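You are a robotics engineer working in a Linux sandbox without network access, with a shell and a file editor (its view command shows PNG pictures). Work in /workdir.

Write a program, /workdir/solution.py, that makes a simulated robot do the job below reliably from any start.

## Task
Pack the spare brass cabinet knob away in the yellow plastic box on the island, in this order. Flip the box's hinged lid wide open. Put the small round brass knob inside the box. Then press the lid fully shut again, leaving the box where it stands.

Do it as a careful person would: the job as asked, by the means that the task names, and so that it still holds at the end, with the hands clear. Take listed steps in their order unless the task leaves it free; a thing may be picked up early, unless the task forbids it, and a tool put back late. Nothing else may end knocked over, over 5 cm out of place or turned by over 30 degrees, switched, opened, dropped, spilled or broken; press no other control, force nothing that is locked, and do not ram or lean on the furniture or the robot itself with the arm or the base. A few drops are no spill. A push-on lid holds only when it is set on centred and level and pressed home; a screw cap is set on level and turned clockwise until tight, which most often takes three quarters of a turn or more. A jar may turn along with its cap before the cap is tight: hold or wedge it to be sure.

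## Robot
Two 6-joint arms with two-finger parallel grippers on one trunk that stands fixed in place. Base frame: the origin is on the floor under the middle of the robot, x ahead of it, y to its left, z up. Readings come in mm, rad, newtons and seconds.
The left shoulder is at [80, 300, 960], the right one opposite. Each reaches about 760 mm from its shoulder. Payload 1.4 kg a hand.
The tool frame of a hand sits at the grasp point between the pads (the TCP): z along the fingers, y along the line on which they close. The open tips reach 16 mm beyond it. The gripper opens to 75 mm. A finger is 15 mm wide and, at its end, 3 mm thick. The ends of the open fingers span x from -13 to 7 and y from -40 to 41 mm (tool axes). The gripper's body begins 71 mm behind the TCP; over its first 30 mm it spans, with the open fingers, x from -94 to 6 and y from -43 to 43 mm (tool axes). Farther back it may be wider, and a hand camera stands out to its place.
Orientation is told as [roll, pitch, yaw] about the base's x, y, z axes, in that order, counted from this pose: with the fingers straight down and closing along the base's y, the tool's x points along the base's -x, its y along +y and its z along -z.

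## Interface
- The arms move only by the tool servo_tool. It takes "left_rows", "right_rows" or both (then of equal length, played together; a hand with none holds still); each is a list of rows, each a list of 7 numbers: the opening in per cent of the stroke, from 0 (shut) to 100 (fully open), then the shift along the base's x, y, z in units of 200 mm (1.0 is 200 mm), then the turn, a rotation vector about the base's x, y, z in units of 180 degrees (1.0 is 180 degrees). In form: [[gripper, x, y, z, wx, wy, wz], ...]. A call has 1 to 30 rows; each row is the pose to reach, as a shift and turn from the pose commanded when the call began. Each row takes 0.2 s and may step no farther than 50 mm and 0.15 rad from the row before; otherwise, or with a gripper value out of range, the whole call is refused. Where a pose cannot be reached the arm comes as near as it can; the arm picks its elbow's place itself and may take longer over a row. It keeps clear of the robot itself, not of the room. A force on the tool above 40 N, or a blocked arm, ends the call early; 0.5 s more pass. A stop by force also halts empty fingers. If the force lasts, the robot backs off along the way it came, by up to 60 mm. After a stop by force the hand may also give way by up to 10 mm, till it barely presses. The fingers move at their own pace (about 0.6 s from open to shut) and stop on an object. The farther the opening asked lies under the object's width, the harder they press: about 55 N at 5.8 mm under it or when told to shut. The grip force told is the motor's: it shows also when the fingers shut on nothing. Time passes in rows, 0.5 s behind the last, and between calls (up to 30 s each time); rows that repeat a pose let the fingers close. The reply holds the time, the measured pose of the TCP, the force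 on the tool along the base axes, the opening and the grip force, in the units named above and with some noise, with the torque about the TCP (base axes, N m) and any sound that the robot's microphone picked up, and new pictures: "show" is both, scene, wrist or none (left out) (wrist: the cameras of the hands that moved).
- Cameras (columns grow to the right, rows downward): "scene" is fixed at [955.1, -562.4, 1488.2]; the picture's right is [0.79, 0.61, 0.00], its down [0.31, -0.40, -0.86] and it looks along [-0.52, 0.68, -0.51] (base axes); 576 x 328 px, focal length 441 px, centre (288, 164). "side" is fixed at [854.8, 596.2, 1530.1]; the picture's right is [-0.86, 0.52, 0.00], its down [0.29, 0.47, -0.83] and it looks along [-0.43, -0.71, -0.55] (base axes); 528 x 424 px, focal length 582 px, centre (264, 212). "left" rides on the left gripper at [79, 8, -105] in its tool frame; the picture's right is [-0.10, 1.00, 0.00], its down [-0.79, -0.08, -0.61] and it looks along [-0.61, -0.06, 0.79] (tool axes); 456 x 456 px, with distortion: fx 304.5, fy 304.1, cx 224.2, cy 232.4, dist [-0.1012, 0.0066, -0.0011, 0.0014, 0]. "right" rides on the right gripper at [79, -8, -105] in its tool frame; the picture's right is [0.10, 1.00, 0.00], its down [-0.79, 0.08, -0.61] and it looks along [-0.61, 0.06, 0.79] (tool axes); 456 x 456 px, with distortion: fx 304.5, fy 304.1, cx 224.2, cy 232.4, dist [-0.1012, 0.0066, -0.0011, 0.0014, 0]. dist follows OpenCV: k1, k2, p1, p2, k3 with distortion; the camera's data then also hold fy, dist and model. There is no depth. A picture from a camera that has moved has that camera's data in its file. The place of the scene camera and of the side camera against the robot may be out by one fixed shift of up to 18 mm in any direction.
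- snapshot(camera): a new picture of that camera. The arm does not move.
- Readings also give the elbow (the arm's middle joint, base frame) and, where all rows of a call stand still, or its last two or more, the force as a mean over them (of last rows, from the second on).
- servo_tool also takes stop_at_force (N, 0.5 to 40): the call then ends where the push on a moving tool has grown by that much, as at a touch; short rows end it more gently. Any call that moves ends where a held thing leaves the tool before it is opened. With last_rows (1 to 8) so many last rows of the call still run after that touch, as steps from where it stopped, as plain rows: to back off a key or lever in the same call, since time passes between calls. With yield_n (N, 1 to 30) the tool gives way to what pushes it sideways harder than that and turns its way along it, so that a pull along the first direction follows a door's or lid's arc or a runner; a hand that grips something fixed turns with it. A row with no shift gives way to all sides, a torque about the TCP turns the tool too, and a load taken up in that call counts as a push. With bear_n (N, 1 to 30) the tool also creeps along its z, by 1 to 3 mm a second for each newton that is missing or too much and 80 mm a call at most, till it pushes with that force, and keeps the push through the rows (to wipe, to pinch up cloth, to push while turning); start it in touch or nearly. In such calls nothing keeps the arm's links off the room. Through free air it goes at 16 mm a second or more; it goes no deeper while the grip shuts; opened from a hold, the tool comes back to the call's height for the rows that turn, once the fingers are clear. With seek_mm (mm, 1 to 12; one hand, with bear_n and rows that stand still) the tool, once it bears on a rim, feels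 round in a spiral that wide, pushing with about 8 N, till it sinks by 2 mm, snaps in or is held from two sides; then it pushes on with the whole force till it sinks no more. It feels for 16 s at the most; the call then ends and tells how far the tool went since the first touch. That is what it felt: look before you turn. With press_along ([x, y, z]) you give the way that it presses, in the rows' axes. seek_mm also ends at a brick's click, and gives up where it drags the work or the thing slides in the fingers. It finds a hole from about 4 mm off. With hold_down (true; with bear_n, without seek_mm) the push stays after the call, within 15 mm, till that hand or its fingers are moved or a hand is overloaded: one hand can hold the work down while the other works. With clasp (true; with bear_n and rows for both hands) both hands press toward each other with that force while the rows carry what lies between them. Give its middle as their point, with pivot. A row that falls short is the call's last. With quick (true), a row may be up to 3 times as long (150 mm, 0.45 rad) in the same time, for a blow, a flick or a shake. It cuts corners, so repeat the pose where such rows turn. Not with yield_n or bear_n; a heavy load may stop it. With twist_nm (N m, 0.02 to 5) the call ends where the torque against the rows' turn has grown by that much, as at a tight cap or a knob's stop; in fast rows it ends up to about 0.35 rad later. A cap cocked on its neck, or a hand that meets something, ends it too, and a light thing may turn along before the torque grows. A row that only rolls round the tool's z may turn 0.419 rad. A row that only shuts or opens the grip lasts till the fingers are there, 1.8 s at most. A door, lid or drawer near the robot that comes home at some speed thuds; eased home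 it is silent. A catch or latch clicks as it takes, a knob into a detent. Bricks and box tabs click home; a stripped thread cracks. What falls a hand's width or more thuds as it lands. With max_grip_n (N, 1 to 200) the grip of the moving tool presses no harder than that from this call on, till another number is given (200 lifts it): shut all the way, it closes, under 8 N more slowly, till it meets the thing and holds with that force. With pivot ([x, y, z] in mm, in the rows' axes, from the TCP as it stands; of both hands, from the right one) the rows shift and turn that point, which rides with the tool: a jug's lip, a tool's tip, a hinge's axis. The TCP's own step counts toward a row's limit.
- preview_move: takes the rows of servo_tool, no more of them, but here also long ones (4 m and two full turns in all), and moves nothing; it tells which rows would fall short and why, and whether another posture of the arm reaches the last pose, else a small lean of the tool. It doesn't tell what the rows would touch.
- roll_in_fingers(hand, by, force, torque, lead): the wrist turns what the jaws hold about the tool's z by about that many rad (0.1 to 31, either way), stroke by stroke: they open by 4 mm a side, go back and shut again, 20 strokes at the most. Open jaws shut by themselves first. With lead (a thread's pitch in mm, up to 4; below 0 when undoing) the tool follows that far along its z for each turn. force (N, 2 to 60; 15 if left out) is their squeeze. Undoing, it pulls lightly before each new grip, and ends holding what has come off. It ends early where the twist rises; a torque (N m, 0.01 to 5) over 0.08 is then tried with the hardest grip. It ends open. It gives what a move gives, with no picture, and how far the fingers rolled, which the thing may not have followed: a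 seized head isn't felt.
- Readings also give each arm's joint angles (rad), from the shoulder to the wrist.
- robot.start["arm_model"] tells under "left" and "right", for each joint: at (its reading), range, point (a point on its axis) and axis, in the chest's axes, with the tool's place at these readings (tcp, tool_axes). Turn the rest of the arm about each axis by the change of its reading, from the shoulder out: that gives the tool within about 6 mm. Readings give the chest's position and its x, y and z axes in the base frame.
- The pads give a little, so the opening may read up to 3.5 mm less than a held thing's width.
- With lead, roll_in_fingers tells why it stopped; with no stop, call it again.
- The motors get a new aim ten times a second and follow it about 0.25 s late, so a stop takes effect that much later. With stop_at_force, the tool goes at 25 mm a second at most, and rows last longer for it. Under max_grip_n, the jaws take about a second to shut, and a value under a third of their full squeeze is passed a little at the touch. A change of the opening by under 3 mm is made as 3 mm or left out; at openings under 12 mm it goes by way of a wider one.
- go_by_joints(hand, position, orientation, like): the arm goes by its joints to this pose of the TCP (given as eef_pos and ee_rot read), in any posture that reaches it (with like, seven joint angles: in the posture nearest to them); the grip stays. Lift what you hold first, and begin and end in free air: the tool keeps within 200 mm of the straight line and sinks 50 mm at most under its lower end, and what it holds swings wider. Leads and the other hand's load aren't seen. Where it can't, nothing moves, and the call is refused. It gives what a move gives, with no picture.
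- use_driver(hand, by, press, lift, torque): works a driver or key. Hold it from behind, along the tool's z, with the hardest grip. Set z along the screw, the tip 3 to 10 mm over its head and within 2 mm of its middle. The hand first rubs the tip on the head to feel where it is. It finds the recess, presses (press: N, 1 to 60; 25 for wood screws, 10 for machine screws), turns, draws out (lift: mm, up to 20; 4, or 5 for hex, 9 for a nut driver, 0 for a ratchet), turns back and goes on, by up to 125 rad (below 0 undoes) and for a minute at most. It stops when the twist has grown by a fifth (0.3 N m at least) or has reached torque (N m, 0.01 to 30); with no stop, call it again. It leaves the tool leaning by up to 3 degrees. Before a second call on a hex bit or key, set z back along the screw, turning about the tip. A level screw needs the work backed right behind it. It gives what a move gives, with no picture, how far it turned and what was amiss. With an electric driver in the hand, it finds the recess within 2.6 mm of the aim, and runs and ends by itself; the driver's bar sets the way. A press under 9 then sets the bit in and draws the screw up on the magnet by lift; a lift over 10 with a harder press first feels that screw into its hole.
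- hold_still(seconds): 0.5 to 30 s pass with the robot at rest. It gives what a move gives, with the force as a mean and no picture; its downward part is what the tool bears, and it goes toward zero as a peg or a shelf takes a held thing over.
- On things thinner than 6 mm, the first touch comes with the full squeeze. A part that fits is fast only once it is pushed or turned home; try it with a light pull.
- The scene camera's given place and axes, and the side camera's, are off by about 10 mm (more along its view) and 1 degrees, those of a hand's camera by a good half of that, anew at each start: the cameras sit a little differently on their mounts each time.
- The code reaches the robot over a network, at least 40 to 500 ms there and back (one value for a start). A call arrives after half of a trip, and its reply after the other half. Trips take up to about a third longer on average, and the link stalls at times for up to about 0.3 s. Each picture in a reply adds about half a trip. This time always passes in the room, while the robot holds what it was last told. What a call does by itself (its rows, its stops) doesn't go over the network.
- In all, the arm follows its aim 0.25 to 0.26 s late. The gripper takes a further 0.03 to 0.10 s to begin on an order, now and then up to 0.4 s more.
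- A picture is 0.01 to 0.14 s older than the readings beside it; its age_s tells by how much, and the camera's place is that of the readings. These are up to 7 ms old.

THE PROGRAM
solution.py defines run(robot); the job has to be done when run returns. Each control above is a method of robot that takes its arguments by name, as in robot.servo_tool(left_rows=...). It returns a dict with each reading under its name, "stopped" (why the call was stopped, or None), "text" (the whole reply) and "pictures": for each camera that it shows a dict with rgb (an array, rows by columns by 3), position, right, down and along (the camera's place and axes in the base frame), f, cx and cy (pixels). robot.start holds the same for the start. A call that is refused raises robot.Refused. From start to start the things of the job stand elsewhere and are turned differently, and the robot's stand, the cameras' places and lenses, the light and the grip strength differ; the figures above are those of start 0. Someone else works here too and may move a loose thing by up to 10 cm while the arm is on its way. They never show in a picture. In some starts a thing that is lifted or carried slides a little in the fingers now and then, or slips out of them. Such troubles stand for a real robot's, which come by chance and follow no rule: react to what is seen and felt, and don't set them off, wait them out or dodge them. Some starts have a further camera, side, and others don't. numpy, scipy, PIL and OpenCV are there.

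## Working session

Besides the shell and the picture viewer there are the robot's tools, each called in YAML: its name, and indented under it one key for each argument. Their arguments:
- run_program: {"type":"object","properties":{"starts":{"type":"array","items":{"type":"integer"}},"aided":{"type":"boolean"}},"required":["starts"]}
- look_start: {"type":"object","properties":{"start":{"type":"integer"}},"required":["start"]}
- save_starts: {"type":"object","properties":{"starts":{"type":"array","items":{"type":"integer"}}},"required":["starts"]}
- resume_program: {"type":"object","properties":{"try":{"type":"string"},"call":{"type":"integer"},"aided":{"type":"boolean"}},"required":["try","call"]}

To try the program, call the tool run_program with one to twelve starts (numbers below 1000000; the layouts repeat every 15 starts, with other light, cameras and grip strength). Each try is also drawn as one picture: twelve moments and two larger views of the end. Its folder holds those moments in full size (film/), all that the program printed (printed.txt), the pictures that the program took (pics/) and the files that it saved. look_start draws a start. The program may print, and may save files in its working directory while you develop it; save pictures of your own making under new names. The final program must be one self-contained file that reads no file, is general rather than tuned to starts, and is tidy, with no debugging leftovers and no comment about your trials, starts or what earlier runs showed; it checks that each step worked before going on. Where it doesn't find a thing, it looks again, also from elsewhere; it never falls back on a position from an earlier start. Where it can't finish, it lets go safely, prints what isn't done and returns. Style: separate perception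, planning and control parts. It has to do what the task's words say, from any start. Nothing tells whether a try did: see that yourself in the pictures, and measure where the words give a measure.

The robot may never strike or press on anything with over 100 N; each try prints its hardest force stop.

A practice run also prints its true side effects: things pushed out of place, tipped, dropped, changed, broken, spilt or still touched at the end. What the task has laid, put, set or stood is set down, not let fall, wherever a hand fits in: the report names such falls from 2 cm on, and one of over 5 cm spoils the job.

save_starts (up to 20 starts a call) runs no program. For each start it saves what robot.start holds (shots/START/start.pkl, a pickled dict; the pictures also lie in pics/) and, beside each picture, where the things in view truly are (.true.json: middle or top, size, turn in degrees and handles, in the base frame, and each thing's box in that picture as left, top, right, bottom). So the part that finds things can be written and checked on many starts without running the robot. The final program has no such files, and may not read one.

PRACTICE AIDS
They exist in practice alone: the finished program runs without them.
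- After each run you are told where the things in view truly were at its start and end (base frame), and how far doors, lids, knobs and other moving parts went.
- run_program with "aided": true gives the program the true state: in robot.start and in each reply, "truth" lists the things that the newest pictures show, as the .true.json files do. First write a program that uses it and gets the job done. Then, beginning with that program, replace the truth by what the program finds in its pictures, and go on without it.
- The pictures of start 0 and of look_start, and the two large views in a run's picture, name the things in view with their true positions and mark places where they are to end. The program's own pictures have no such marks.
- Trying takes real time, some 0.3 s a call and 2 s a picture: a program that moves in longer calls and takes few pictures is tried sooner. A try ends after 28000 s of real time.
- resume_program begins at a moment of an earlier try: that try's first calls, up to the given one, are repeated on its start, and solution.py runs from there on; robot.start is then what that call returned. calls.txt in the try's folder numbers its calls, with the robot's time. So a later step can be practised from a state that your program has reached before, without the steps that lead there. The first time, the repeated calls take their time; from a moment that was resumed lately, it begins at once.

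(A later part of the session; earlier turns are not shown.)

```bash
cd /workdir && sed -n '/== open_lid/,$p' runs/071_start37/log.txt | cut -c1-150; grep "knob" runs/071_start37/trace.txt | sed 's/cmd-pose.*|box/|box/' | cut -c1-100; echo; cut -c1-130 runs/071_start43/log.txt | grep -v "miss\|pinned\|lifted\|swung\|plan_\|^lid\|unlatch\|lags"
```

```text
== open_lid 150.9
  closer [463.  -66.1 890. ] [475.5 -58.8 878.5]
pack left r 3.02 room 0.49 spare 35 clear 70 low 58 tilt 35 z [-0.
  at knob [-1.   0.8 19.3]  |box 2,-2,1 1d lid 105.0
  at knob [-7.9  4.2  6.6]  |box 2,-2,1 1d lid 105.0
  at knob [ 0.2 -0.1 -1.1]  |box 2,-2,1 1d lid 105.0
  grip 0.0  |box 2,-2,1 1d lid 105.0 heard: thud, thud, thud
pack_knob: the fingers missed the knob
  failed  |box 2,-2,1 1d lid 105.0
box [-3.7 -3.6] 0.47 0.81 99 2.0 1.83
box [-0.5 -4.5] -2.41 0.83 76 2.0 1.83
  peaks [(0.05, array([712., 170., 890.]))]
  peaks [(0.12, array([798., 120., 890.])), (0.06, array([798., 366., 890.]))]
  inside 0.22 [-110.1  108.7    3.4] [-53.2  95.    9.5]
== pack_knob 206.3
plan_closing right r 1.42 room 0.59 spare 45 clear 8 low 47 tilt 90 z [ 0
  tipped  |box 2,-2,1 1d lid 2.6
plan_pressing left r 0.94 room 0.51 spare 37 clear 14 low 81 tilt 43 z [-
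lid 0.0 4.36  |box 2,-2,1 1d lid 2.6
  press 12 [-1.8  2.1 -1.8]  |box 2,-2,1 1d lid 2.5
  press 17 [-4.5  1.2 -0.2]  |box 2,-2,1 1d lid -0.0 heard: click
plan_opening left r 1.43 room 0.23 spare 14 clear 39 low 40 tilt 72 z [-
lid 0.0 0.57  |box 2,-2,1 1d lid -0.0
== shut_lid 270.5
box [-0.5  1.4] 0.22 0.95 87 2.0 0.0
box [-3.  -3.9] -0.66 0.96 103 2.0 0.0
  off [ 3.2 -0.3  0. ] -1.06
== restore_box 276.6
Done: the knob is in the box and the lid is latched.
2.0 l n7 |box 0,0,0 0d knob 512,-326,903 t0 lid -0.0
31.6 r n3 |box 0,0,0 0d knob 563,-354,903 t0 lid -0.0
33.5 r n4 |box 0,0,0 0d knob 572,-359,903 t0 lid -0.0
46.2 r n5 |box 0,0,0 0d knob 574,-358,904 t4 lid -0.0
48.0 r n6 |box 0,0,0 0d knob 575,-358,969 t4 lid -0.0
53.1 r n20 |box 0,0,0 0d knob 467,-72,962 t5 lid -0.0
54.9 r n6 |box 0,0,0 0d knob 471,-70,931 t6 lid -0.0
56.0 r n3 |box 0,0,0 0d knob 472,-69,935 t6 lid -0.0
57.6 r n5 |box 0,0,0 0d knob 474,-68,904 t6 lid -0.0
59.2 r n4 |box 0,0,0 0d knob 474,-68,903 t0 lid -0.0
187.0 l n5 |box 2,-2,1 1d knob 617,-61,18 t171 lid 105.0
189.0 l n3 |box 2,-2,1 1d knob 617,-75,13 t109 lid 105.0

edges [np.float64(402.0), np.float64(408.0)]
== get_ready 2.1
box [-9.8 -5.9] 0.21 0.83 50 0.13 0.0
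box [-3.1 -1.2] -1.79 0.9 79 0.71 0.0
== find_box 8.7
  ease 0.62
== ready_box 8.7
  peaks [(0.36, array([640., -94., 890.])), (0.18, array([ 330., -292.,  890.]))]
  closer [643.8 -92.1 890. ] [688.  -77.6 865.5]
== ready_knob 17.2
pried 19 3.4  |box 1,0,1 0d lid 2.4
== open_lid 115.6
  closer [687.4 -78.3 890. ] [706.9 -71.3 879.6]
relay -inf -inf None
  tipped  |box 3,-1,1 0d lid -0.0 heard: click
pack_knob: no arm reaches the knob while the lid is open
  failed  |box 3,-1,1 0d lid -0.0
box [-6.3 -8.6] 0.15 0.95 57 1.42 0.05
box [-1.5 -3.3] -1.41 0.94 84 1.99 0.05
  closer [647.  -93.5 890. ] [685.6 -79.9 868.5]
pried 19 3.42  |box 4,-1,1 -1d lid 2.4
  closer [687.6 -77.6 890. ] [689.7 -76.8 888.8]
relay -inf -inf None
  tipped  |box 6,-2,1 -1d lid -0.0 heard: click
pack_knob: no arm reaches the knob while the lid is open
  failed  |box 6,-2,1 -1d lid -0.0
box [-7.9 -7.3] 0.34 0.93 56 2.0 0.05
box [-1.5 -2. ] -1.26 0.94 83 2.0 0.05
  closer [645.6 -93.1 890. ] [683.1 -80.3 869. ]
pried 19 3.34  |box 7,-1,1 -1d lid 2.3
  closer [650.6 -83.  890. ] [685.6 -70.3 869.3]
pack right r 2.48 room 0.49 spare 35 clear 20 low 6 tilt 56 z [-0.3
  at knob [-4.4 -7.1 22.6]  |box 31,-12,1 2d lid 105.0
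  at knob [ 2.3  2.4 14. ]  |box 31,-12,1 2d lid 105.0
  at knob [2.5 3.  2.2]  |box 31,-12,1 2d lid 105.0
  at knob [ 1.4  5.6 -5.6]  |box 31,-12,1 2d lid 105.0
  at knob [-4.8 -3.4  1.8]  |box 31,-12,1 2d lid 105.0
  grip 16.3  |box 31,-12,1 2d lid 105.0
place r 1.27 room 0.35 spare 23 clear 14 low 12 tilt 54 z [-0.
  down 16.3  |box 31,-12,1 2d lid 105.0
  inside 0.26 [-5.5 25.1  3.4] [-0.  27.7  4.6]
== pack_knob 548.0
  tipped  |box 31,-12,1 2d lid -0.0 heard: click
  press 12 [ 6.4 -2.5  1.6]  |box 30,-12,1 2d lid -0.0
== shut_lid 611.5
box [-5.7 -9.1] 0.21 0.97 58 2.0 0.0
box [ 1.3 -5.2] -1.8 0.98 83 2.0 0.0
  off [37.3  0.5  0. ] -2.01
slid [37.3  0.5  0. ] -2.01 [(2.0, array([  30., -104.,   36.])), (2.7, array([ 30., 104.,  36.]))]  |box -2,3,1 2d lid -0.0
box [-5.8 -9.7] 0.18 0.98 57 2.0 0.0
box [ 0.3 -3.4] -1.31 0.98 85 2.0 0.0
  off [2.2 0.  0. ] -1.98
== restore_box 667.1
Done: the knob is in the box and the lid is latched.
```

View /workdir/runs/071_start37/film.png

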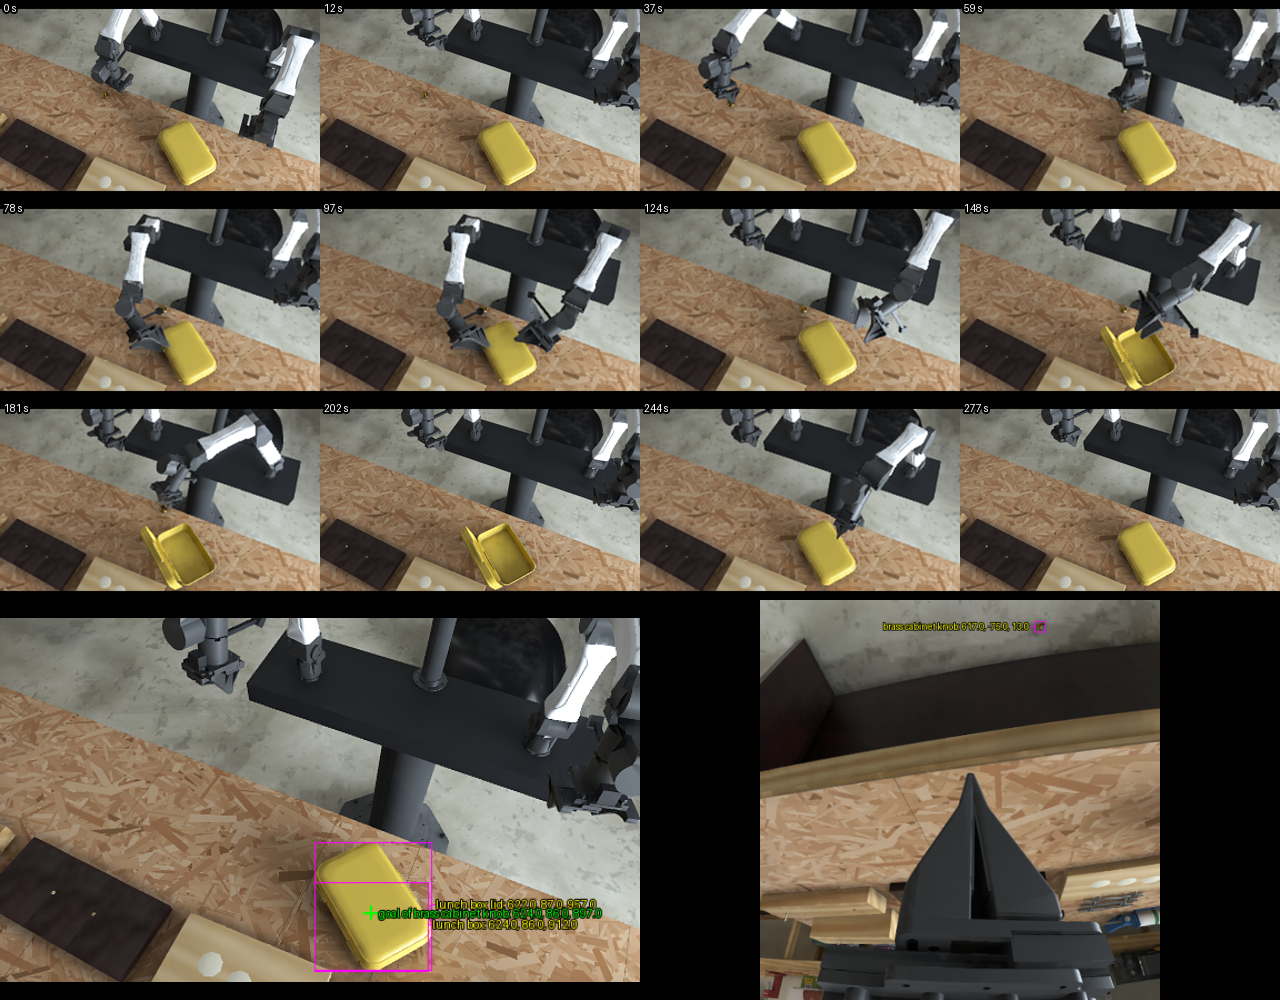

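```bash
cd /workdir && wc -l src/*.py && cat dev/mk.sh && cat src/a_per.py
```

```text
  345 src/a_per.py
  257 src/b_find.py
   88 src/c_kin.py
  451 src/d_plan.py
  141 src/e_ctl.py
  638 src/f_job.py
 1920 total
cat src/[a-z]_*.py dev/xl3.py dev/$1.py > solution.py
import contextlib
import re

import cv2
import numpy as np
from scipy.ndimage import convolve1d, gaussian_filter, map_coordinates
from scipy.optimize import least_squares
from scipy.spatial.transform import Rotation as Rot


def unit(v):
    return v / np.maximum(np.linalg.norm(v, axis=-1, keepdims=True), 1e-12)


def turn(vector):
    """Rotation matrices of rotation vectors."""
    vector = np.asarray(vector, float)
    return Rot.from_rotvec(vector.reshape(-1, 3)).as_matrix().reshape(vector.shape + (3,))


def rotvec(R):
    return Rot.from_matrix(R).as_rotvec()


def apply(R, v):
    return (R @ np.asarray(v, float)[..., None])[..., 0]


def norm(v):
    return np.linalg.norm(v, axis=-1)


class Pose:
    """A rigid placement, or a stack of them: points map as R @ x + p."""

    def __init__(self, R=np.eye(3), p=(0, 0, 0)):
        self.R, self.p = np.array(R, float), np.array(p, float)

    def __matmul__(self, other):
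        if isinstance(other, Pose):
            return Pose(self.R @ other.R, apply(self.R, other.p) + self.p)
        points = np.asarray(other, float)
        return points @ np.swapaxes(self.R, -1, -2) + (self.p if points.ndim == 1 else self.p[..., None, :])

    def __getitem__(self, index):
        return Pose(self.R[index], self.p[index])

    def inv(self):
        R = np.swapaxes(self.R, -1, -2)
        return Pose(R, -apply(R, self.p))

    def shifted(self, d):
        return Pose(self.R, self.p + d)

    def turned(self, vector, centre):
        R = turn(vector)
        return Pose(R @ self.R, centre + apply(R, self.p - centre))


def holding(R, point, place):
    """The pose with axes R that has one of its own points at a place."""
    return Pose(R, place - apply(R, point))


# Box frame: origin under the middle, x toward the lip, y along the hinge, z up.
HALF_DEPTH, HALF_LENGTH, CORNER, SEAM_Z, FLOOR = 69.0, 105.0, 25.3, 44.6, 3.0
HINGE = np.array([-71.0, 0.0, 44.0])
AJAR, WIDE = np.radians([2.6, 105])  # the lid resting on its catch, and at its stop
BASE_PROFILE = [(0, 12), (2, 6.7), (6, 5.1), (43.5, 0)]
LID_PROFILE = [(45.5, 0), (68, 2.6), (70.8, 5), (72.6, 8), (74, 12), (75.1, 18)]


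def ring(z, inset, n=9):
    r = max(CORNER - 0.15 * inset, 2)
    t = np.linspace(0, np.pi / 2, n)
    return np.vstack([np.c_[sx * (HALF_DEPTH - inset - r) + r * np.cos(t + k * np.pi / 2),
                            sy * (HALF_LENGTH - inset - r) + r * np.sin(t + k * np.pi / 2), np.full(n, z)]
                      for k, (sx, sy) in enumerate([(1, 1), (-1, 1), (-1, -1), (1, -1)])])


def resample(loop, step):
    """Evenly spaced points on a closed polygon, and the polygon's direction at each."""
    loop = np.vstack([loop, loop[:1]])
    s = np.r_[0, np.cumsum(np.linalg.norm(np.diff(loop, axis=0), axis=1))]
    t = np.arange(0, s[-1], step)
    k = np.searchsorted(s, t, side="right") - 1
    d = unit(loop[k + 1] - loop[k])
    return loop[k] + d * (t - s[k])[:, None], d


BASE = np.vstack([ring(*level) for level in BASE_PROFILE])
LID = np.vstack([ring(*level) for level in LID_PROFILE])
SEAM, SEAM_DIR = resample(ring(SEAM_Z, 0, 13), 3.5)


def lid_pose(angle):
    R = turn([0, -angle, 0])
    return Pose(R, HINGE - R @ HINGE)


class Picture:
    """A picture with its lens, its place and the colour maps that the finders use."""

    def __init__(self, data):
        self.rgb = np.asarray(data["rgb"])
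        axes = np.array([data["right"], data["down"], data["along"]], float).T
        self.place = Pose(Rot.from_matrix(axes).as_matrix(), data["position"])
        self.f = np.array([data["f"], data.get("fy", data["f"])], float)
        self.centre = np.array([data["cx"], data["cy"]], float) - 0.5
        self.dist = np.array(data.get("dist", np.zeros(5)), float)
        self.size = np.array(self.rgb.shape[1::-1])
        self.colour = cv2.GaussianBlur(self.rgb.astype(np.float32), (0, 0), 0.6)
        r, g, b = np.moveaxis(cv2.GaussianBlur(self.colour, (0, 0), 0.6) + 6, -1, 0)
        self.yellow = (g - b - 1.5 * np.maximum(r - g, 0) - 2 * np.maximum(g - r, 0)) / np.maximum(r, g)
        self.chroma = np.stack([np.log(r / g), np.log(b / g), np.log(g)], -1)
        self.light = np.log(self.colour[..., :2].mean(-1) + 8)
        self.hidden = np.zeros(self.rgb.shape[:2], np.uint8)

    def pixels(self, points):
        """Pixels of points given in the camera's frame."""
        u = np.clip(points[..., :2] / np.maximum(points[..., 2:], 5), -20, 20)
        k1, k2, p1, p2 = self.dist[:4]
        x, y = u[..., 0], u[..., 1]
        r2 = np.minimum(x * x + y * y, 2.5)
        d = np.stack([2 * p1 * x * y + p2 * (r2 + 2 * x * x), p1 * (r2 + 2 * y * y) + 2 * p2 * x * y], -1)
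        return (u * (1 + k1 * r2 + k2 * r2 * r2)[..., None] + d) * self.f + self.centre

    def rays(self, pixels):
        """Directions, with unit depth in the camera's frame, of pixels."""
        pixels = np.asarray(pixels, float)
        u = np.concatenate([(pixels - self.centre) / self.f, np.ones(pixels.shape[:-1] + (1,))], -1)
        for _ in range(6):
            u[..., :2] += (pixels - self.pixels(u * 100)) / self.f
        return u

    def sample(self, image, pixels):
        """Values of a map at pixels; NaN outside the picture and behind the gripper."""
        if image.ndim == 3:
            return np.stack([self.sample(image[..., k], pixels) for k in range(image.shape[2])], -1)
        at = [pixels[..., 1], pixels[..., 0]]
        values = map_coordinates(image, at, order=1, cval=np.nan)
        return np.where(map_coordinates(self.hidden, at, order=0) > 0, np.nan, values)

    def fill(self, *outlines):
        mask = np.zeros(self.rgb.shape[:2], np.uint8)
        for outline in outlines:
            cv2.fillPoly(mask, [np.round(outline).astype(np.int32)], 1)
        return mask

    def hide(self, centres, radii):
        """Marks the pixels behind these balls (base frame) as hidden."""
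        X = self.place.inv() @ centres
        for x, pixel, r in zip(X, self.pixels(X), radii):
            if x[2] > max(r, 0.4 * norm(x)):
                cv2.circle(self.hidden, tuple(int(v) for v in pixel), int(self.f[0] * r / x[2]), 1, -1)


def grow(mask, px):
    kernel = cv2.getStructuringElement(cv2.MORPH_ELLIPSE, (2 * abs(int(px)) + 1,) * 2)
    return (cv2.dilate if px > 0 else cv2.erode)(mask.astype(np.uint8), kernel) > 0


def likeness(pic, inside, outside):
    """For each pixel, the chance that its colour is one of those inside rather than outside."""
    shape = (32, 32, 8)
    cell = (pic.chroma - [-0.3, -2.4, 2.0]) / [1.0, 2.8, 3.7] * shape
    cell = np.clip(cell, 0, np.array(shape) - 1)
    index = np.ravel_multi_index(np.moveaxis(np.round(cell).astype(int), -1, 0), shape)
    a, b = (gaussian_filter(np.bincount(index[m], minlength=np.prod(shape)).reshape(shape) / max(m.sum(), 1), 0.9)
            for m in (inside, outside))
    return map_coordinates((a + 1e-7) / (a + b + 3e-7), np.moveaxis(cell, -1, 0), order=1)


def outline(pic, seen, body, spacing=4):
    """Points and directions, in the body's frame, along the outline of a convex body."""
    X = seen @ body
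    body, X = body[X[:, 2] > 8], X[X[:, 2] > 8]
    if len(X) < 4:
        return np.zeros((0, 3)), np.zeros((0, 3))
    hull = cv2.convexHull((1000 * X[:, :2] / X[:, 2:]).astype(np.float32), returnPoints=False)[:, 0]
    return resample(body[hull], spacing * max(np.median(X[:, 2]), 80) / pic.f[0])


def search_lines(pic, X, D, reach, zoom=1.0):
    """Pixel lines across the edges through points X with directions D (camera frame); zoom spreads their samples."""
    p = pic.pixels(X)
    t = unit(pic.pixels(X + 0.5 * D) - p)
    normal = np.c_[t[:, 1], -t[:, 0]] * np.reshape(zoom, (-1, 1))
    steps = np.arange(-reach - 4, reach + 4.01, 0.5)
    return p[:, None] + normal[:, None] * steps[None, :, None], normal


def find_borders(pic, chance, X, D, reach):
    """Where the box's colour ends on each search line, which lines have such a place, and which could show one."""
    lines, normal = search_lines(pic, X, D, reach)
    c = pic.sample(chance, lines)
    total = np.pad(np.cumsum(np.nan_to_num(c, nan=0.5), 1), ((0, 0), (1, 0)))
    step = (total[:, 8:-9] - total[:, :-17] - total[:, 17:] + total[:, 9:-8]) / 8
    at = (step - 0.2 * np.abs(np.linspace(-1, 1, step.shape[1]))).argmax(1)
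    row = np.arange(len(X))
    near = pic.sample(pic.colour, lines[row[:, None], at[:, None] + np.arange(17)])
    inner, outer = near[:, 1:4].mean(1), near[:, -4:-1].mean(1)
    d = (inner - outer)[:, None]
    share = np.clip(((near[:, 2:-2] - outer[:, None]) * d).sum(2) / ((d * d).sum(2) + 1e-6), 0, 1)
    found = lines[row, at + 8] + normal * (0.5 * share.sum(1) - 3.25)[:, None]
    visible = np.isfinite(c[:, c.shape[1] // 2])
    glare = (pic.sample(pic.colour[..., 2], lines[:, c.shape[1] // 2 - 8]) > 170) & (reach < 8)
    return found, (step[row, at] > 0.5) & np.isfinite(found).all(1) & ~glare, visible & ~glare


def find_dark_line(pic, chance, X, D, reach, width):
    """Where a dark line on the box, thin (0) or this wide, crosses each search line."""
    zoom = np.maximum(width * pic.f[0] / np.maximum(X[:, 2], 60) / 3, 1)
    lines, normal = search_lines(pic, X, D, int(reach / zoom.mean()) + 1 if width else reach, zoom)
    light, c = pic.sample(pic.light, lines), pic.sample(chance, lines)
    light = convolve1d(light, np.ones(7) / 7) if width else light
    depth = np.minimum(light[:, 2:-14], light[:, 14:-2]) - light[:, 8:-8]
    depth = np.nan_to_num(depth * (np.minimum(c[:, :-16], c[:, 16:]) > 0.4))
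    at = (depth * (1 - 0.4 * np.abs(np.linspace(-1, 1, depth.shape[1])))).argmax(1)
    row = np.arange(len(X))
    a, b, c = (light[row, at + k] for k in (7, 8, 9))
    found = lines[row, at + 8] + normal * np.clip(0.25 * (a - c) / np.maximum(a + c - 2 * b, 1e-6), -0.5, 0.5)[:, None]
    return found, (depth[row, at] > 0.05) & np.isfinite(found).all(1)


class Fit:
    """The box as a picture shows it. count points of its edges match the picture, which is the share support of them."""

    def __init__(self, pic, pose, angle, count, support):
        self.pic, self.pose, self.angle, self.count, self.support = pic, pose, angle, count, support


def box_edges(pic, seen, angle, reach):
    """Matches the box's outline and seam with the picture: model points, directions, on-lid flags and rays."""
    shut = abs(angle) < 0.01
    parts = [(Pose(), np.vstack([BASE, LID]))] if shut else [(Pose(), BASE), (lid_pose(angle), LID)]
    rims = [outline(pic, seen @ place, body) for place, body in parts]
    masks = [pic.fill(pic.pixels(seen @ place @ rim[0])) if len(rim[0]) else pic.fill() for (place, _), rim in zip(parts, rims)]
    whole, free = np.maximum.reduce(masks), pic.hidden == 0
    inside = grow(whole, -min(reach, 6) - 1) & (pic.yellow > (0.1 if reach > 6 else 0.0)) & free
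    outside = grow(whole, reach + 40) & ~grow(whole, min(reach, 8) + 1) & (pic.yellow < 0.16) & free
    if inside.sum() < 30:
        return None
    chance = likeness(pic, inside, outside)
    matches, tried = [], 0
    for k, ((place, _), (P, D)) in enumerate(zip(parts, rims)):
        if not shut and len(P):
            keep = pic.sample(grow(masks[1 - k], 3 + (angle > 1) * 7 * pic.f[0] / norm(seen.p)).astype(float), pic.pixels(seen @ place @ P)) == 0
            P, D = P[keep], D[keep]
        if len(P):
            found, good, visible = find_borders(pic, chance, seen @ place @ P, D @ (seen @ place).R.T, reach)
            matches.append((P[good], D[good], np.full(good.sum(), k == 1), found[good]))
            tried += visible.sum()
    if angle < 0.1 and norm(seen.p) / pic.f[0] < 1.5:
        seam = lid_pose(angle / 2) @ SEAM
        facing = -(unit(seen @ seam) * (np.cross(SEAM_DIR, [0, 0, 1]) @ seen.R.T)).sum(1) > 0.25
        facing &= (np.abs(seam[:, 1]) > 40) & (shut | (seam[:, 0] > 40))
        if facing.any():
            P, D = seam[facing], SEAM_DIR[facing]
            found, good = find_dark_line(pic, chance, seen @ P, D @ seen.R.T, reach, 140 * angle)
            matches.append((P[good], D[good], np.zeros(good.sum(), bool), found[good]))
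            tried += good.sum()
    if not matches:
        return None
    P, D, on_lid, found = (np.concatenate(part) for part in zip(*matches))
    return P, D, on_lid, pic.rays(found), tried


def fit_box(pic, guess, angle=0.0, shift=15.0, tilt=0.05, yaw=0.1, swing=0.0, reaches=(30, 18, 10, 6, 4, 3)):
    """Refines the box's pose (and, with swing, the lid's angle). shift, tilt, yaw, swing: how unsure the guess is."""
    sigma = np.array([shift, shift, shift, tilt, tilt, yaw, max(swing, 1e-6)])
    x, start, fit = np.zeros(7), pic.place.inv() @ guess, None

    def seen(x):
        return start @ Pose(turn(x[3:6]), x[:3])

    def misses(x):
        lid = lid_pose(angle + x[6])
        X = seen(x) @ np.where(on_lid[:, None], lid @ P, P)
        plane = np.cross(X, np.where(on_lid[:, None], D @ lid.R.T, D) @ seen(x).R.T)
        return pic.f[0] * (plane * rays).sum(1) / np.linalg.norm(plane[:, :2], axis=1)

    for reach in reaches:
        edges = box_edges(pic, seen(x), angle + x[6], reach)
        if edges is None or len(edges[0]) < 12:
            return None
        P, D, on_lid, rays, tried = edges
        for scale in np.array([1, 0.6, 0.4, 0.25, 0.2]) * reach:
            r = misses(x)
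            J = np.stack([(misses(x + 1e-3 * d) - r) / 1e-3 for d in np.diag(sigma)], 1)
            w = 0.5 / (1 + (r / scale) ** 2) ** 2 / max(scale, 0.8) ** 2
            H = J.T @ (J * w[:, None]) + np.eye(7)
            x -= sigma * np.linalg.solve(H, J.T @ (w * r) + x / sigma)
        count = int((np.abs(misses(x)) < 1.2).sum())
        fit = Fit(pic, pic.place @ seen(x), angle + x[6], count, count / max(tried, 1))
    return fit


# Tool frame: the outline of a finger as (x, distance from its pad, z).
FINGER_EDGE = np.array([(6.5, 21.9, -45), (6.5, 9, -14.3), (6.5, 3, 16), (6.5, 1.1, 16), (-6.2, 0.1, 16), (-48, 1.9, -35)])


def mount(side):
    """The hand camera's nominal place in the tool frame; side is +1 on the left hand, -1 on the right."""
    axes = np.array([[-0.097 * side, 0.995, 0], [-0.787, -0.077 * side, -0.612], [-0.609, -0.059 * side, 0.791]])
    return Pose(Rot.from_matrix(axes.T).as_matrix(), [79, 7.7 * side, -105])


def finger_edges(width):
    """Points and directions along the outlines of both fingers, in the tool frame."""
    P, D = resample(FINGER_EDGE, 1.0)
    n = int(np.linalg.norm(np.diff(FINGER_EDGE, axis=0), axis=1).sum())
    P, D = P[:n] + [0, width / 2, 0], D[:n]
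    return np.vstack([P, P * [1, -1, 1]]), np.vstack([D, D * [1, -1, 1]])


def find_mount(pics, side, width):
    """The camera's true place in the tool frame, from the outline of the fingers in its pictures."""
    pic, (P, D), nominal = pics[0], finger_edges(width), mount(side)
    gx, gy = (np.concatenate([cv2.Sobel(np.log(p.colour + 12), cv2.CV_32F, *d) / 8 for p in pics], -1) for d in ((1, 0), (0, 1)))
    X, D = nominal.inv() @ P, D @ nominal.R
    normal = search_lines(pic, X, D, 0)[1]
    sector = np.round(np.arctan2(normal[:, 1], normal[:, 0]) % np.pi / (np.pi / 12)).astype(int) % 12
    edge = np.stack([np.minimum(np.abs(gx * np.cos(a) + gy * np.sin(a)), 0.2).mean(-1) for a in np.arange(12) * np.pi / 12])

    def strength(maps, x):
        px = pic.pixels(X[None] + x[:, None, :3] + np.cross(x[:, None, 3:] / 300, X[None]))
        return map_coordinates(maps, [np.broadcast_to(sector, px.shape[:2]), px[..., 1], px[..., 0]], order=1).mean(1)

    best = np.zeros(6)
    for span, n, blur in ((18, 25, 1.5), (2.4, 9, 0.7), (0.6, 7, 0.5)):
        grid = np.stack(np.meshgrid(*[np.linspace(-span, span, n)] * 3), -1).reshape(-1, 3)
        maps = gaussian_filter(edge, (0, blur, blur))
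        for trial in (np.c_[grid, 0 * grid], np.linspace(-8, 8, 33)[:, None] * np.eye(6)[5]):
            best = (best + trial)[strength(maps, best + trial).argmax()]
    return nominal @ Pose(turn(best[3:] / 300), best[:3]).inv(), strength(edge, best[None])[0] / edge.mean()


def gripper_mask(pic, camera, width):
    """The part of a hand camera's picture that its own gripper covers."""
    finger = FINGER_EDGE[:-1].tolist() + [(-48, 0, -35), (-94, 0, -62), (6.5, 0, -75), (6.5, 26, -75), (6.5, 26, -52)]
    finger = np.array(finger) + [0, width / 2, 0]
    mask = pic.fill(*(pic.pixels(camera.inv() @ (finger * [1, s, 1])) for s in (1, -1)))
    mask[int(pic.pixels(camera.inv() @ np.array([6.5, 0, -58]))[1]) - 15:] = 1
    return grow(mask, 4).astype(np.uint8)
```

```bash
cd /workdir && cat src/b_find.py
```

```text
TABLE_Z = 890.0
AREA = (330, 800), (-560, 560)  # where on the island the things of the job are looked for
SHUT_GAP = 1.35  # a seam that looks wider than this belongs to a lid that is ajar
FAR = 650.0  # from farther than this a camera shows no fine detail
HALF_TURN = Pose(turn([0, 0, np.pi]))


def on_level(pic, pixels, z):
    """Where the rays through pixels meet a level plane."""
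    d = pic.rays(pixels) @ pic.place.R.T
    return pic.place.p + d * ((z - pic.place.p[2]) / np.minimum(d[..., 2], -1e-3))[..., None]


def standing(x, y, yaw):
    return Pose(turn([0, 0, yaw]), [x, y, TABLE_Z])


def levelled(box, z=TABLE_Z):
    return standing(*box.p[:2], np.arctan2(box.R[1, 0], box.R[0, 0])).shifted([0, 0, z - TABLE_Z])


def facing_like(box, other):
    """A pose of the box, with front and back swapped if that makes it more like another."""
    return box if box.R[:, 0] @ other.R[:, 0] > 0 else box @ HALF_TURN


def box_mask(pic, box, angle=0.0):
    """The pixels that the box covers."""
    seen = pic.place.inv() @ box
    bodies = [seen @ BASE, seen @ lid_pose(angle) @ LID]
    return pic.fill(*(cv2.convexHull(pic.pixels(X[X[:, 2] > 8]).astype(np.float32))[:, 0] for X in bodies if X[:, 2].max() > 20)) > 0


def yellow_patches(pic):
    """Yellow patches on the island that are large enough to be the box: their masks and rough places."""
    for level in (0.2, 0.13, 0.07):
        yellow = grow(grow((pic.yellow > level) & (pic.hidden == 0), -1), 2)
        _, labels, stats, centres = cv2.connectedComponentsWithStats(yellow.astype(np.uint8))
        for k in 1 + np.argsort(-stats[1:, cv2.CC_STAT_AREA])[:6]:
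            middle = on_level(pic, centres[k], TABLE_Z + 42)
            size = stats[k, cv2.CC_STAT_AREA] * (norm(middle - pic.place.p) / pic.f[0]) ** 2
            if 6000 < size < 90000 and all(low < v < high for v, (low, high) in zip(middle, AREA)):
                yield labels == k, middle


def plausible(fit):
    """Whether enough edges match, and the picture is yellow where an open lid would stand."""
    if fit is None or fit.support < 0.45:
        return False
    lid = box_mask(fit.pic, fit.pose, fit.angle) & ~box_mask(fit.pic, fit.pose) & (fit.pic.hidden == 0)
    return fit.angle < 1 or (lid.sum() > 50 and (fit.pic.yellow[lid] > 0.05).mean() > 0.6)


def best_fit(fits):
    return max(filter(plausible, fits), key=lambda fit: fit.count * fit.support ** 2, default=None)


def search_box(pic, angle=0.0):
    """Finds the box anywhere on the island by its colour and outline. When it is shut, front and back may be swapped."""
    fits = []
    for patch, middle in yellow_patches(pic):
        def overlap(x):
            mask = box_mask(pic, standing(*x), angle) & (pic.hidden == 0)
            return (mask & patch).sum() / (mask | patch).sum()

        moves = np.vstack([np.zeros(3), np.eye(3), -np.eye(3)]) * [1, 1, 0.012]
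        guesses = [np.r_[middle[:2], yaw] for yaw in np.radians(np.arange(0, 360 if angle > 0.3 else 180, 15))]
        for size, kept in ((40, 4), (40, 4), (25, 3), (25, 2), (15, 2), (10, 1), (6, 1), (3, 1)):
            guesses = [max(x + size * moves, key=overlap) for x in sorted(guesses, key=overlap)[-kept:]]
        if overlap(guesses[0]) > 0.5:
            far = norm(middle - pic.place.p) > FAR
            fit = fit_box(pic, standing(*guesses[0]), angle, **(dict(tilt=0.015, reaches=(10, 6, 4, 3, 3)) if far else dict(shift=30)))
            if fit and not far and fit.support < 0.8:
                fit = fit_box(pic, fit.pose, angle)
            if fit and fit.support > 0.55:
                fits.append(fit)
                if fit.support > 0.8:
                    break
    return best_fit(fits)


def patch_on(pic, body, x, ys, zs):
    """The logarithm of the colours on an upright patch of a body, rows by z and columns by y."""
    y, z = np.meshgrid(ys, zs)
    return np.log(pic.sample(pic.colour, pic.pixels(pic.place.inv() @ body @ np.stack([x + 0 * y, y, z], -1))) + 8)


def facing(pic, box, side):
    """How squarely a camera sees the box's front (side 1) or back (side -1), and how many pixels a millimetre there spans."""
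    eye = box.inv() @ pic.place.p - [side * HALF_DEPTH, 0, 35]
    return side * unit(eye)[0], pic.f[0] / norm(eye)


def front_vote(pic, box):
    """Above zero if the pose has the box's front right, below if it is swapped: only the front has a catch plate."""
    side = np.sign((box.inv() @ pic.place.p)[0])
    square, scale = facing(pic, box, side)
    line = patch_on(pic, box, side * HALF_DEPTH, np.arange(-46, 47), np.arange(25, 35)).mean(0)
    edges = np.array([line[k - 8:k - 1].mean(0) - line[k + 2:k + 9].mean(0) for k in range(12, 81)])
    if square < 0.25 or np.isnan(edges).any() or (line[:, 1] - line[:, 2]).min() < 0.15:
        return 0.0
    contrast = max(norm(edges[k] - edges[k + 50]) - norm(edges[k] + edges[k + 50]) / 2 for k in range(19)) / 2
    return side * min(square * scale, 1.0) * np.clip((contrast - 0.14) / 0.07, -1, 1)


def gap_width(pic, box):
    """The width of the dark gap between lid and base beside the lip, or None where it can't be seen well."""
    square, scale = facing(pic, box, 1)
    light = np.exp(patch_on(pic, box, HALF_DEPTH, np.r_[-78:-44, 45:79], np.arange(35, 60, 0.5))[..., :2].mean(-1))
    light = light[:, np.isfinite(light).all(0)]
    if square < 0.25 or square * scale < 0.4 or light.shape[1] < 15:
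        return None
    closed = cv2.morphologyEx(light, cv2.MORPH_CLOSE, np.ones((21, 1), np.uint8))
    return float(np.median(np.maximum(0.95 - light / closed, 0).sum(0)) * 0.5)


# The knob's outline as (height, radius), standing on its head.
KNOB_PROFILE = [(0, 11), (1.5, 14.8), (4, 16), (6, 15.8), (26, 8.5)]
KNOB = np.array([(r * np.cos(a), r * np.sin(a), z) for z, r in KNOB_PROFILE for a in np.arange(32) * np.pi / 16])


def brass_on_island(pic, box, angle):
    """How much yellower than wood each pixel beside the box is."""
    covered, distance = box_mask(pic, box, angle), norm(box.p - pic.place.p)
    if distance > FAR:
        labels = cv2.connectedComponents(((pic.yellow > 0.2) | covered).astype(np.uint8))[1]
        covered = np.isin(labels, labels[covered])
    return np.where(grow(covered, 4 * pic.f[0] / distance + 2), np.nan, -(pic.chroma[..., 1] + 1.3 * pic.chroma[..., 0]))


def brass_in_box(pic, box):
    """How much redder or paler than the plastic each pixel inside the open box is."""
    opening = (pic.fill(pic.pixels(pic.place.inv() @ box @ ring(SEAM_Z, 2.5))) > 0) & (pic.hidden == 0)
    red, blue, _ = np.moveaxis(pic.chroma - (np.median(pic.chroma[opening], 0) if opening.any() else 0), -1, 0)
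    return np.where(opening, 2.5 * np.maximum(red, 0) + np.clip(0.6 * blue - 0.15, 0, 0.4), np.nan)


def search_knob(pic, brass, level):
    """The likeliest places of the knob on a level surface, with their strength, best first."""
    xs, ys = (np.arange(low, high, 2.0) for low, high in AREA)
    places = np.stack(np.meshgrid(xs, ys, [level + 9], indexing="ij"), -1)[:, :, 0]
    X = pic.place.inv() @ places
    plan = pic.sample(brass, pic.pixels(X))
    seen = (np.isfinite(plan) & (X[..., 2] > 50)).astype(np.float32)
    plan = (np.nan_to_num(plan) * seen).astype(np.float32)

    def mean(kernel, least):
        share = cv2.filter2D(seen, -1, kernel / kernel.sum())
        return np.where(share > least, cv2.filter2D(plan, -1, kernel / kernel.sum()) / np.maximum(share, 0.01), np.nan)

    u, v = np.meshgrid(*[np.arange(-44, 45, 2.0)] * 2)
    r, sector = np.hypot(u, v), np.round(np.arctan2(v, u) / (np.pi / 4)) % 8
    around = np.sort(np.nan_to_num([mean(1.0 * ((r > 28) & (r < 44) & (sector == k)), 0.4) for k in range(8)], nan=-9), 0)
    strength = np.nan_to_num(mean(1.0 * (r < 13), 0.6) - around[-2]) * (around[-3] > -9)
    peaks = np.argwhere((strength == cv2.dilate(strength, np.ones((31, 31)))) & (strength > 0.05))
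    return sorted(((strength[i, j], places[i, j] - [0, 0, 9]) for i, j in peaks), key=lambda peak: -peak[0])


def knob_extents(pic, brass, place):
    """Directions in the picture, how far the brass patch at a place extends in each, and the knob's radius in pixels."""
    X = pic.place.inv() @ (place + [0, 0, 10])
    centre, radius = pic.pixels(X), 16 * pic.f[0] / max(X[2], 60)
    v, u = np.indices(brass.shape)
    off, brass = np.hypot(u - centre[0], v - centre[1]) / radius, np.where(pic.hidden > 0, np.nan, brass)
    near, around = (off < 0.8) & np.isfinite(brass), (off > 1.8) & (off < 3) & np.isfinite(brass)
    if near.sum() < 30 or around.sum() < 30:
        return None
    ground, metal = np.median(brass[around]), np.percentile(brass[near], 70)
    mask = grow(grow((np.nan_to_num(brass, nan=-9) > ground + min(0.45 * (metal - ground), 0.2)) & (off < 2.2), -1), 1)
    count, labels = cv2.connectedComponents(grow(mask, 2).astype(np.uint8))
    if metal < ground + 0.15 or count < 2:
        return None
    pixels = np.argwhere(mask & (labels == 1 + np.bincount(labels[near], minlength=count)[1:].argmax()))[:, ::-1]
    directions = turn(np.arange(32)[:, None] * [0, 0, np.pi / 16])[:, :2, 0]
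    extents = pixels @ directions.T
    free = np.isfinite(pic.sample(brass, pixels[extents.argmax(0)] + 3 * directions))
    return (directions[free], extents.max(0)[free] + 0.5, radius) if free.sum() >= 12 else None


def fit_knob(pic, brass, place):
    """The knob's place from its outline in a close picture; None if it isn't there. A lying knob counts as a lower one."""
    outline_seen = knob_extents(pic, brass, place)
    if outline_seen is None:
        return None
    directions, extents, radius = outline_seen

    def fit(pose, penalty):
        def moved(x):
            return Pose(turn(x[3:]) @ pose.R, pose.p + x[:3])

        def misses(x):
            model = (pic.pixels(pic.place.inv() @ moved(x) @ KNOB) @ directions.T).max(0)
            return np.r_[(model - extents) * 16 / radius, x / [60, 60, 6, 0.05, 0.05, 0.5]]

        result = least_squares(misses, np.zeros(6), loss="soft_l1", x_scale=[1, 1, 1, 0.03, 0.03, 0.03], max_nfev=25)
        return result.cost / len(extents) + penalty, moved(result.x)

    fits = [fit(Pose(p=place), 0)]
    if fits[0][0] > 0.2:
        fits += [fit(Pose(turn([np.pi, 0, 0]), place + [0, 0, 26]), 0.15)]
        fits += [fit(holding(turn([0, 0, a]) @ turn([0, 1.95, 0]), [0, 0, 9], place + [0, 0, 13]), 0.15) for a in np.arange(6) * np.pi / 3]
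    cost, pose = min(fits, key=lambda pair: pair[0])
    VERBOSE and log('  knob fit', fits[0][0], cost, pose.p, pose.R[2, 2], len(extents))
    if cost < 0.8:
        return np.r_[(pose @ [0, 0, 7])[:2], (pose @ KNOB)[:, 2].min() - 5 * (abs(pose.R[2, 2]) < 0.8)]


def knob_on_island(pic, box, angle, near=None, ruled_out=()):
    """The knob's place beside the box, or None. It is sought first near a given place."""
    brass = brass_on_island(pic, box, angle)
    peaks = search_knob(pic, brass, TABLE_Z if near is None else near[2])
    log('  peaks', [(round(float(a), 2), p) for a, p in peaks[:2]]) if near is None else None
    if norm(pic.place.p - box.p) > FAR:
        places = [place for strength, place in peaks if strength > 0.25]
        return next((place for place in places if all(norm(place - wrong) > 5 for wrong in ruled_out)), None)
    places = [place for strength, place in peaks[:4] if strength > 0.2]
    for place in places if near is None else sorted(places, key=lambda place: norm(place - near)) + [near]:
        found = fit_knob(pic, brass, place)
        if found is not None:
            return found


def knob_in_box(pic, box):
    """The knob's place on the open box's floor, in the box frame, or None."""
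    brass = brass_in_box(pic, box)
    for strength, place in search_knob(pic, brass, box.p[2] + FLOOR)[:1]:
        found = fit_knob(pic, brass, place)
        log('  inside', strength, box.inv() @ place, found if found is None else box.inv() @ found)
        if strength > 0.19:
            place = box.inv() @ (place if found is None or norm(found - place) > 30 else found)
            return np.clip(place, [-46, -82, FLOOR - 5], [46, 82, FLOOR])


def find_edge(pic):
    """The x of the island's front edge, where its reddish top begins; None if it isn't seen."""
    xs = np.arange(250.0, 560, 2)
    places = np.stack(np.meshgrid(xs, np.arange(-500, 500, 5), [TABLE_Z], indexing="ij"), -1)[:, :, 0]
    X = pic.place.inv() @ places
    red = np.where(X[..., 2] > 50, pic.sample(pic.chroma[..., 0] - 0.5 * pic.chroma[..., 1], pic.pixels(X)), np.nan)
    steps = np.stack([red[k:k + 8].mean(0) - red[k - 8:k].mean(0) for k in range(8, len(xs) - 8)])
    strength = np.nansum(np.minimum(steps, 0.2), 1) / (np.isfinite(steps).sum(1) + 10)
    return xs[8 + strength.argmax()] if strength.max() > 0.08 else None


def fit_lid(pic, box):
    """Fits the box where it was, with its lid down or wide open, whichever the picture shows."""
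    return best_fit([fit_box(pic, box), fit_box(pic, box, WIDE, swing=0.1)])


def locate_box(pic, last):
    """Finds the box, with its lid down or wide open: about where it was last seen, or else anywhere."""
    if last is None:
        return search_box(pic)
    fit = fit_lid(pic, last)
    return fit if fit and fit.support > 0.78 else best_fit([fit, search_box(pic), search_box(pic, WIDE)])
```

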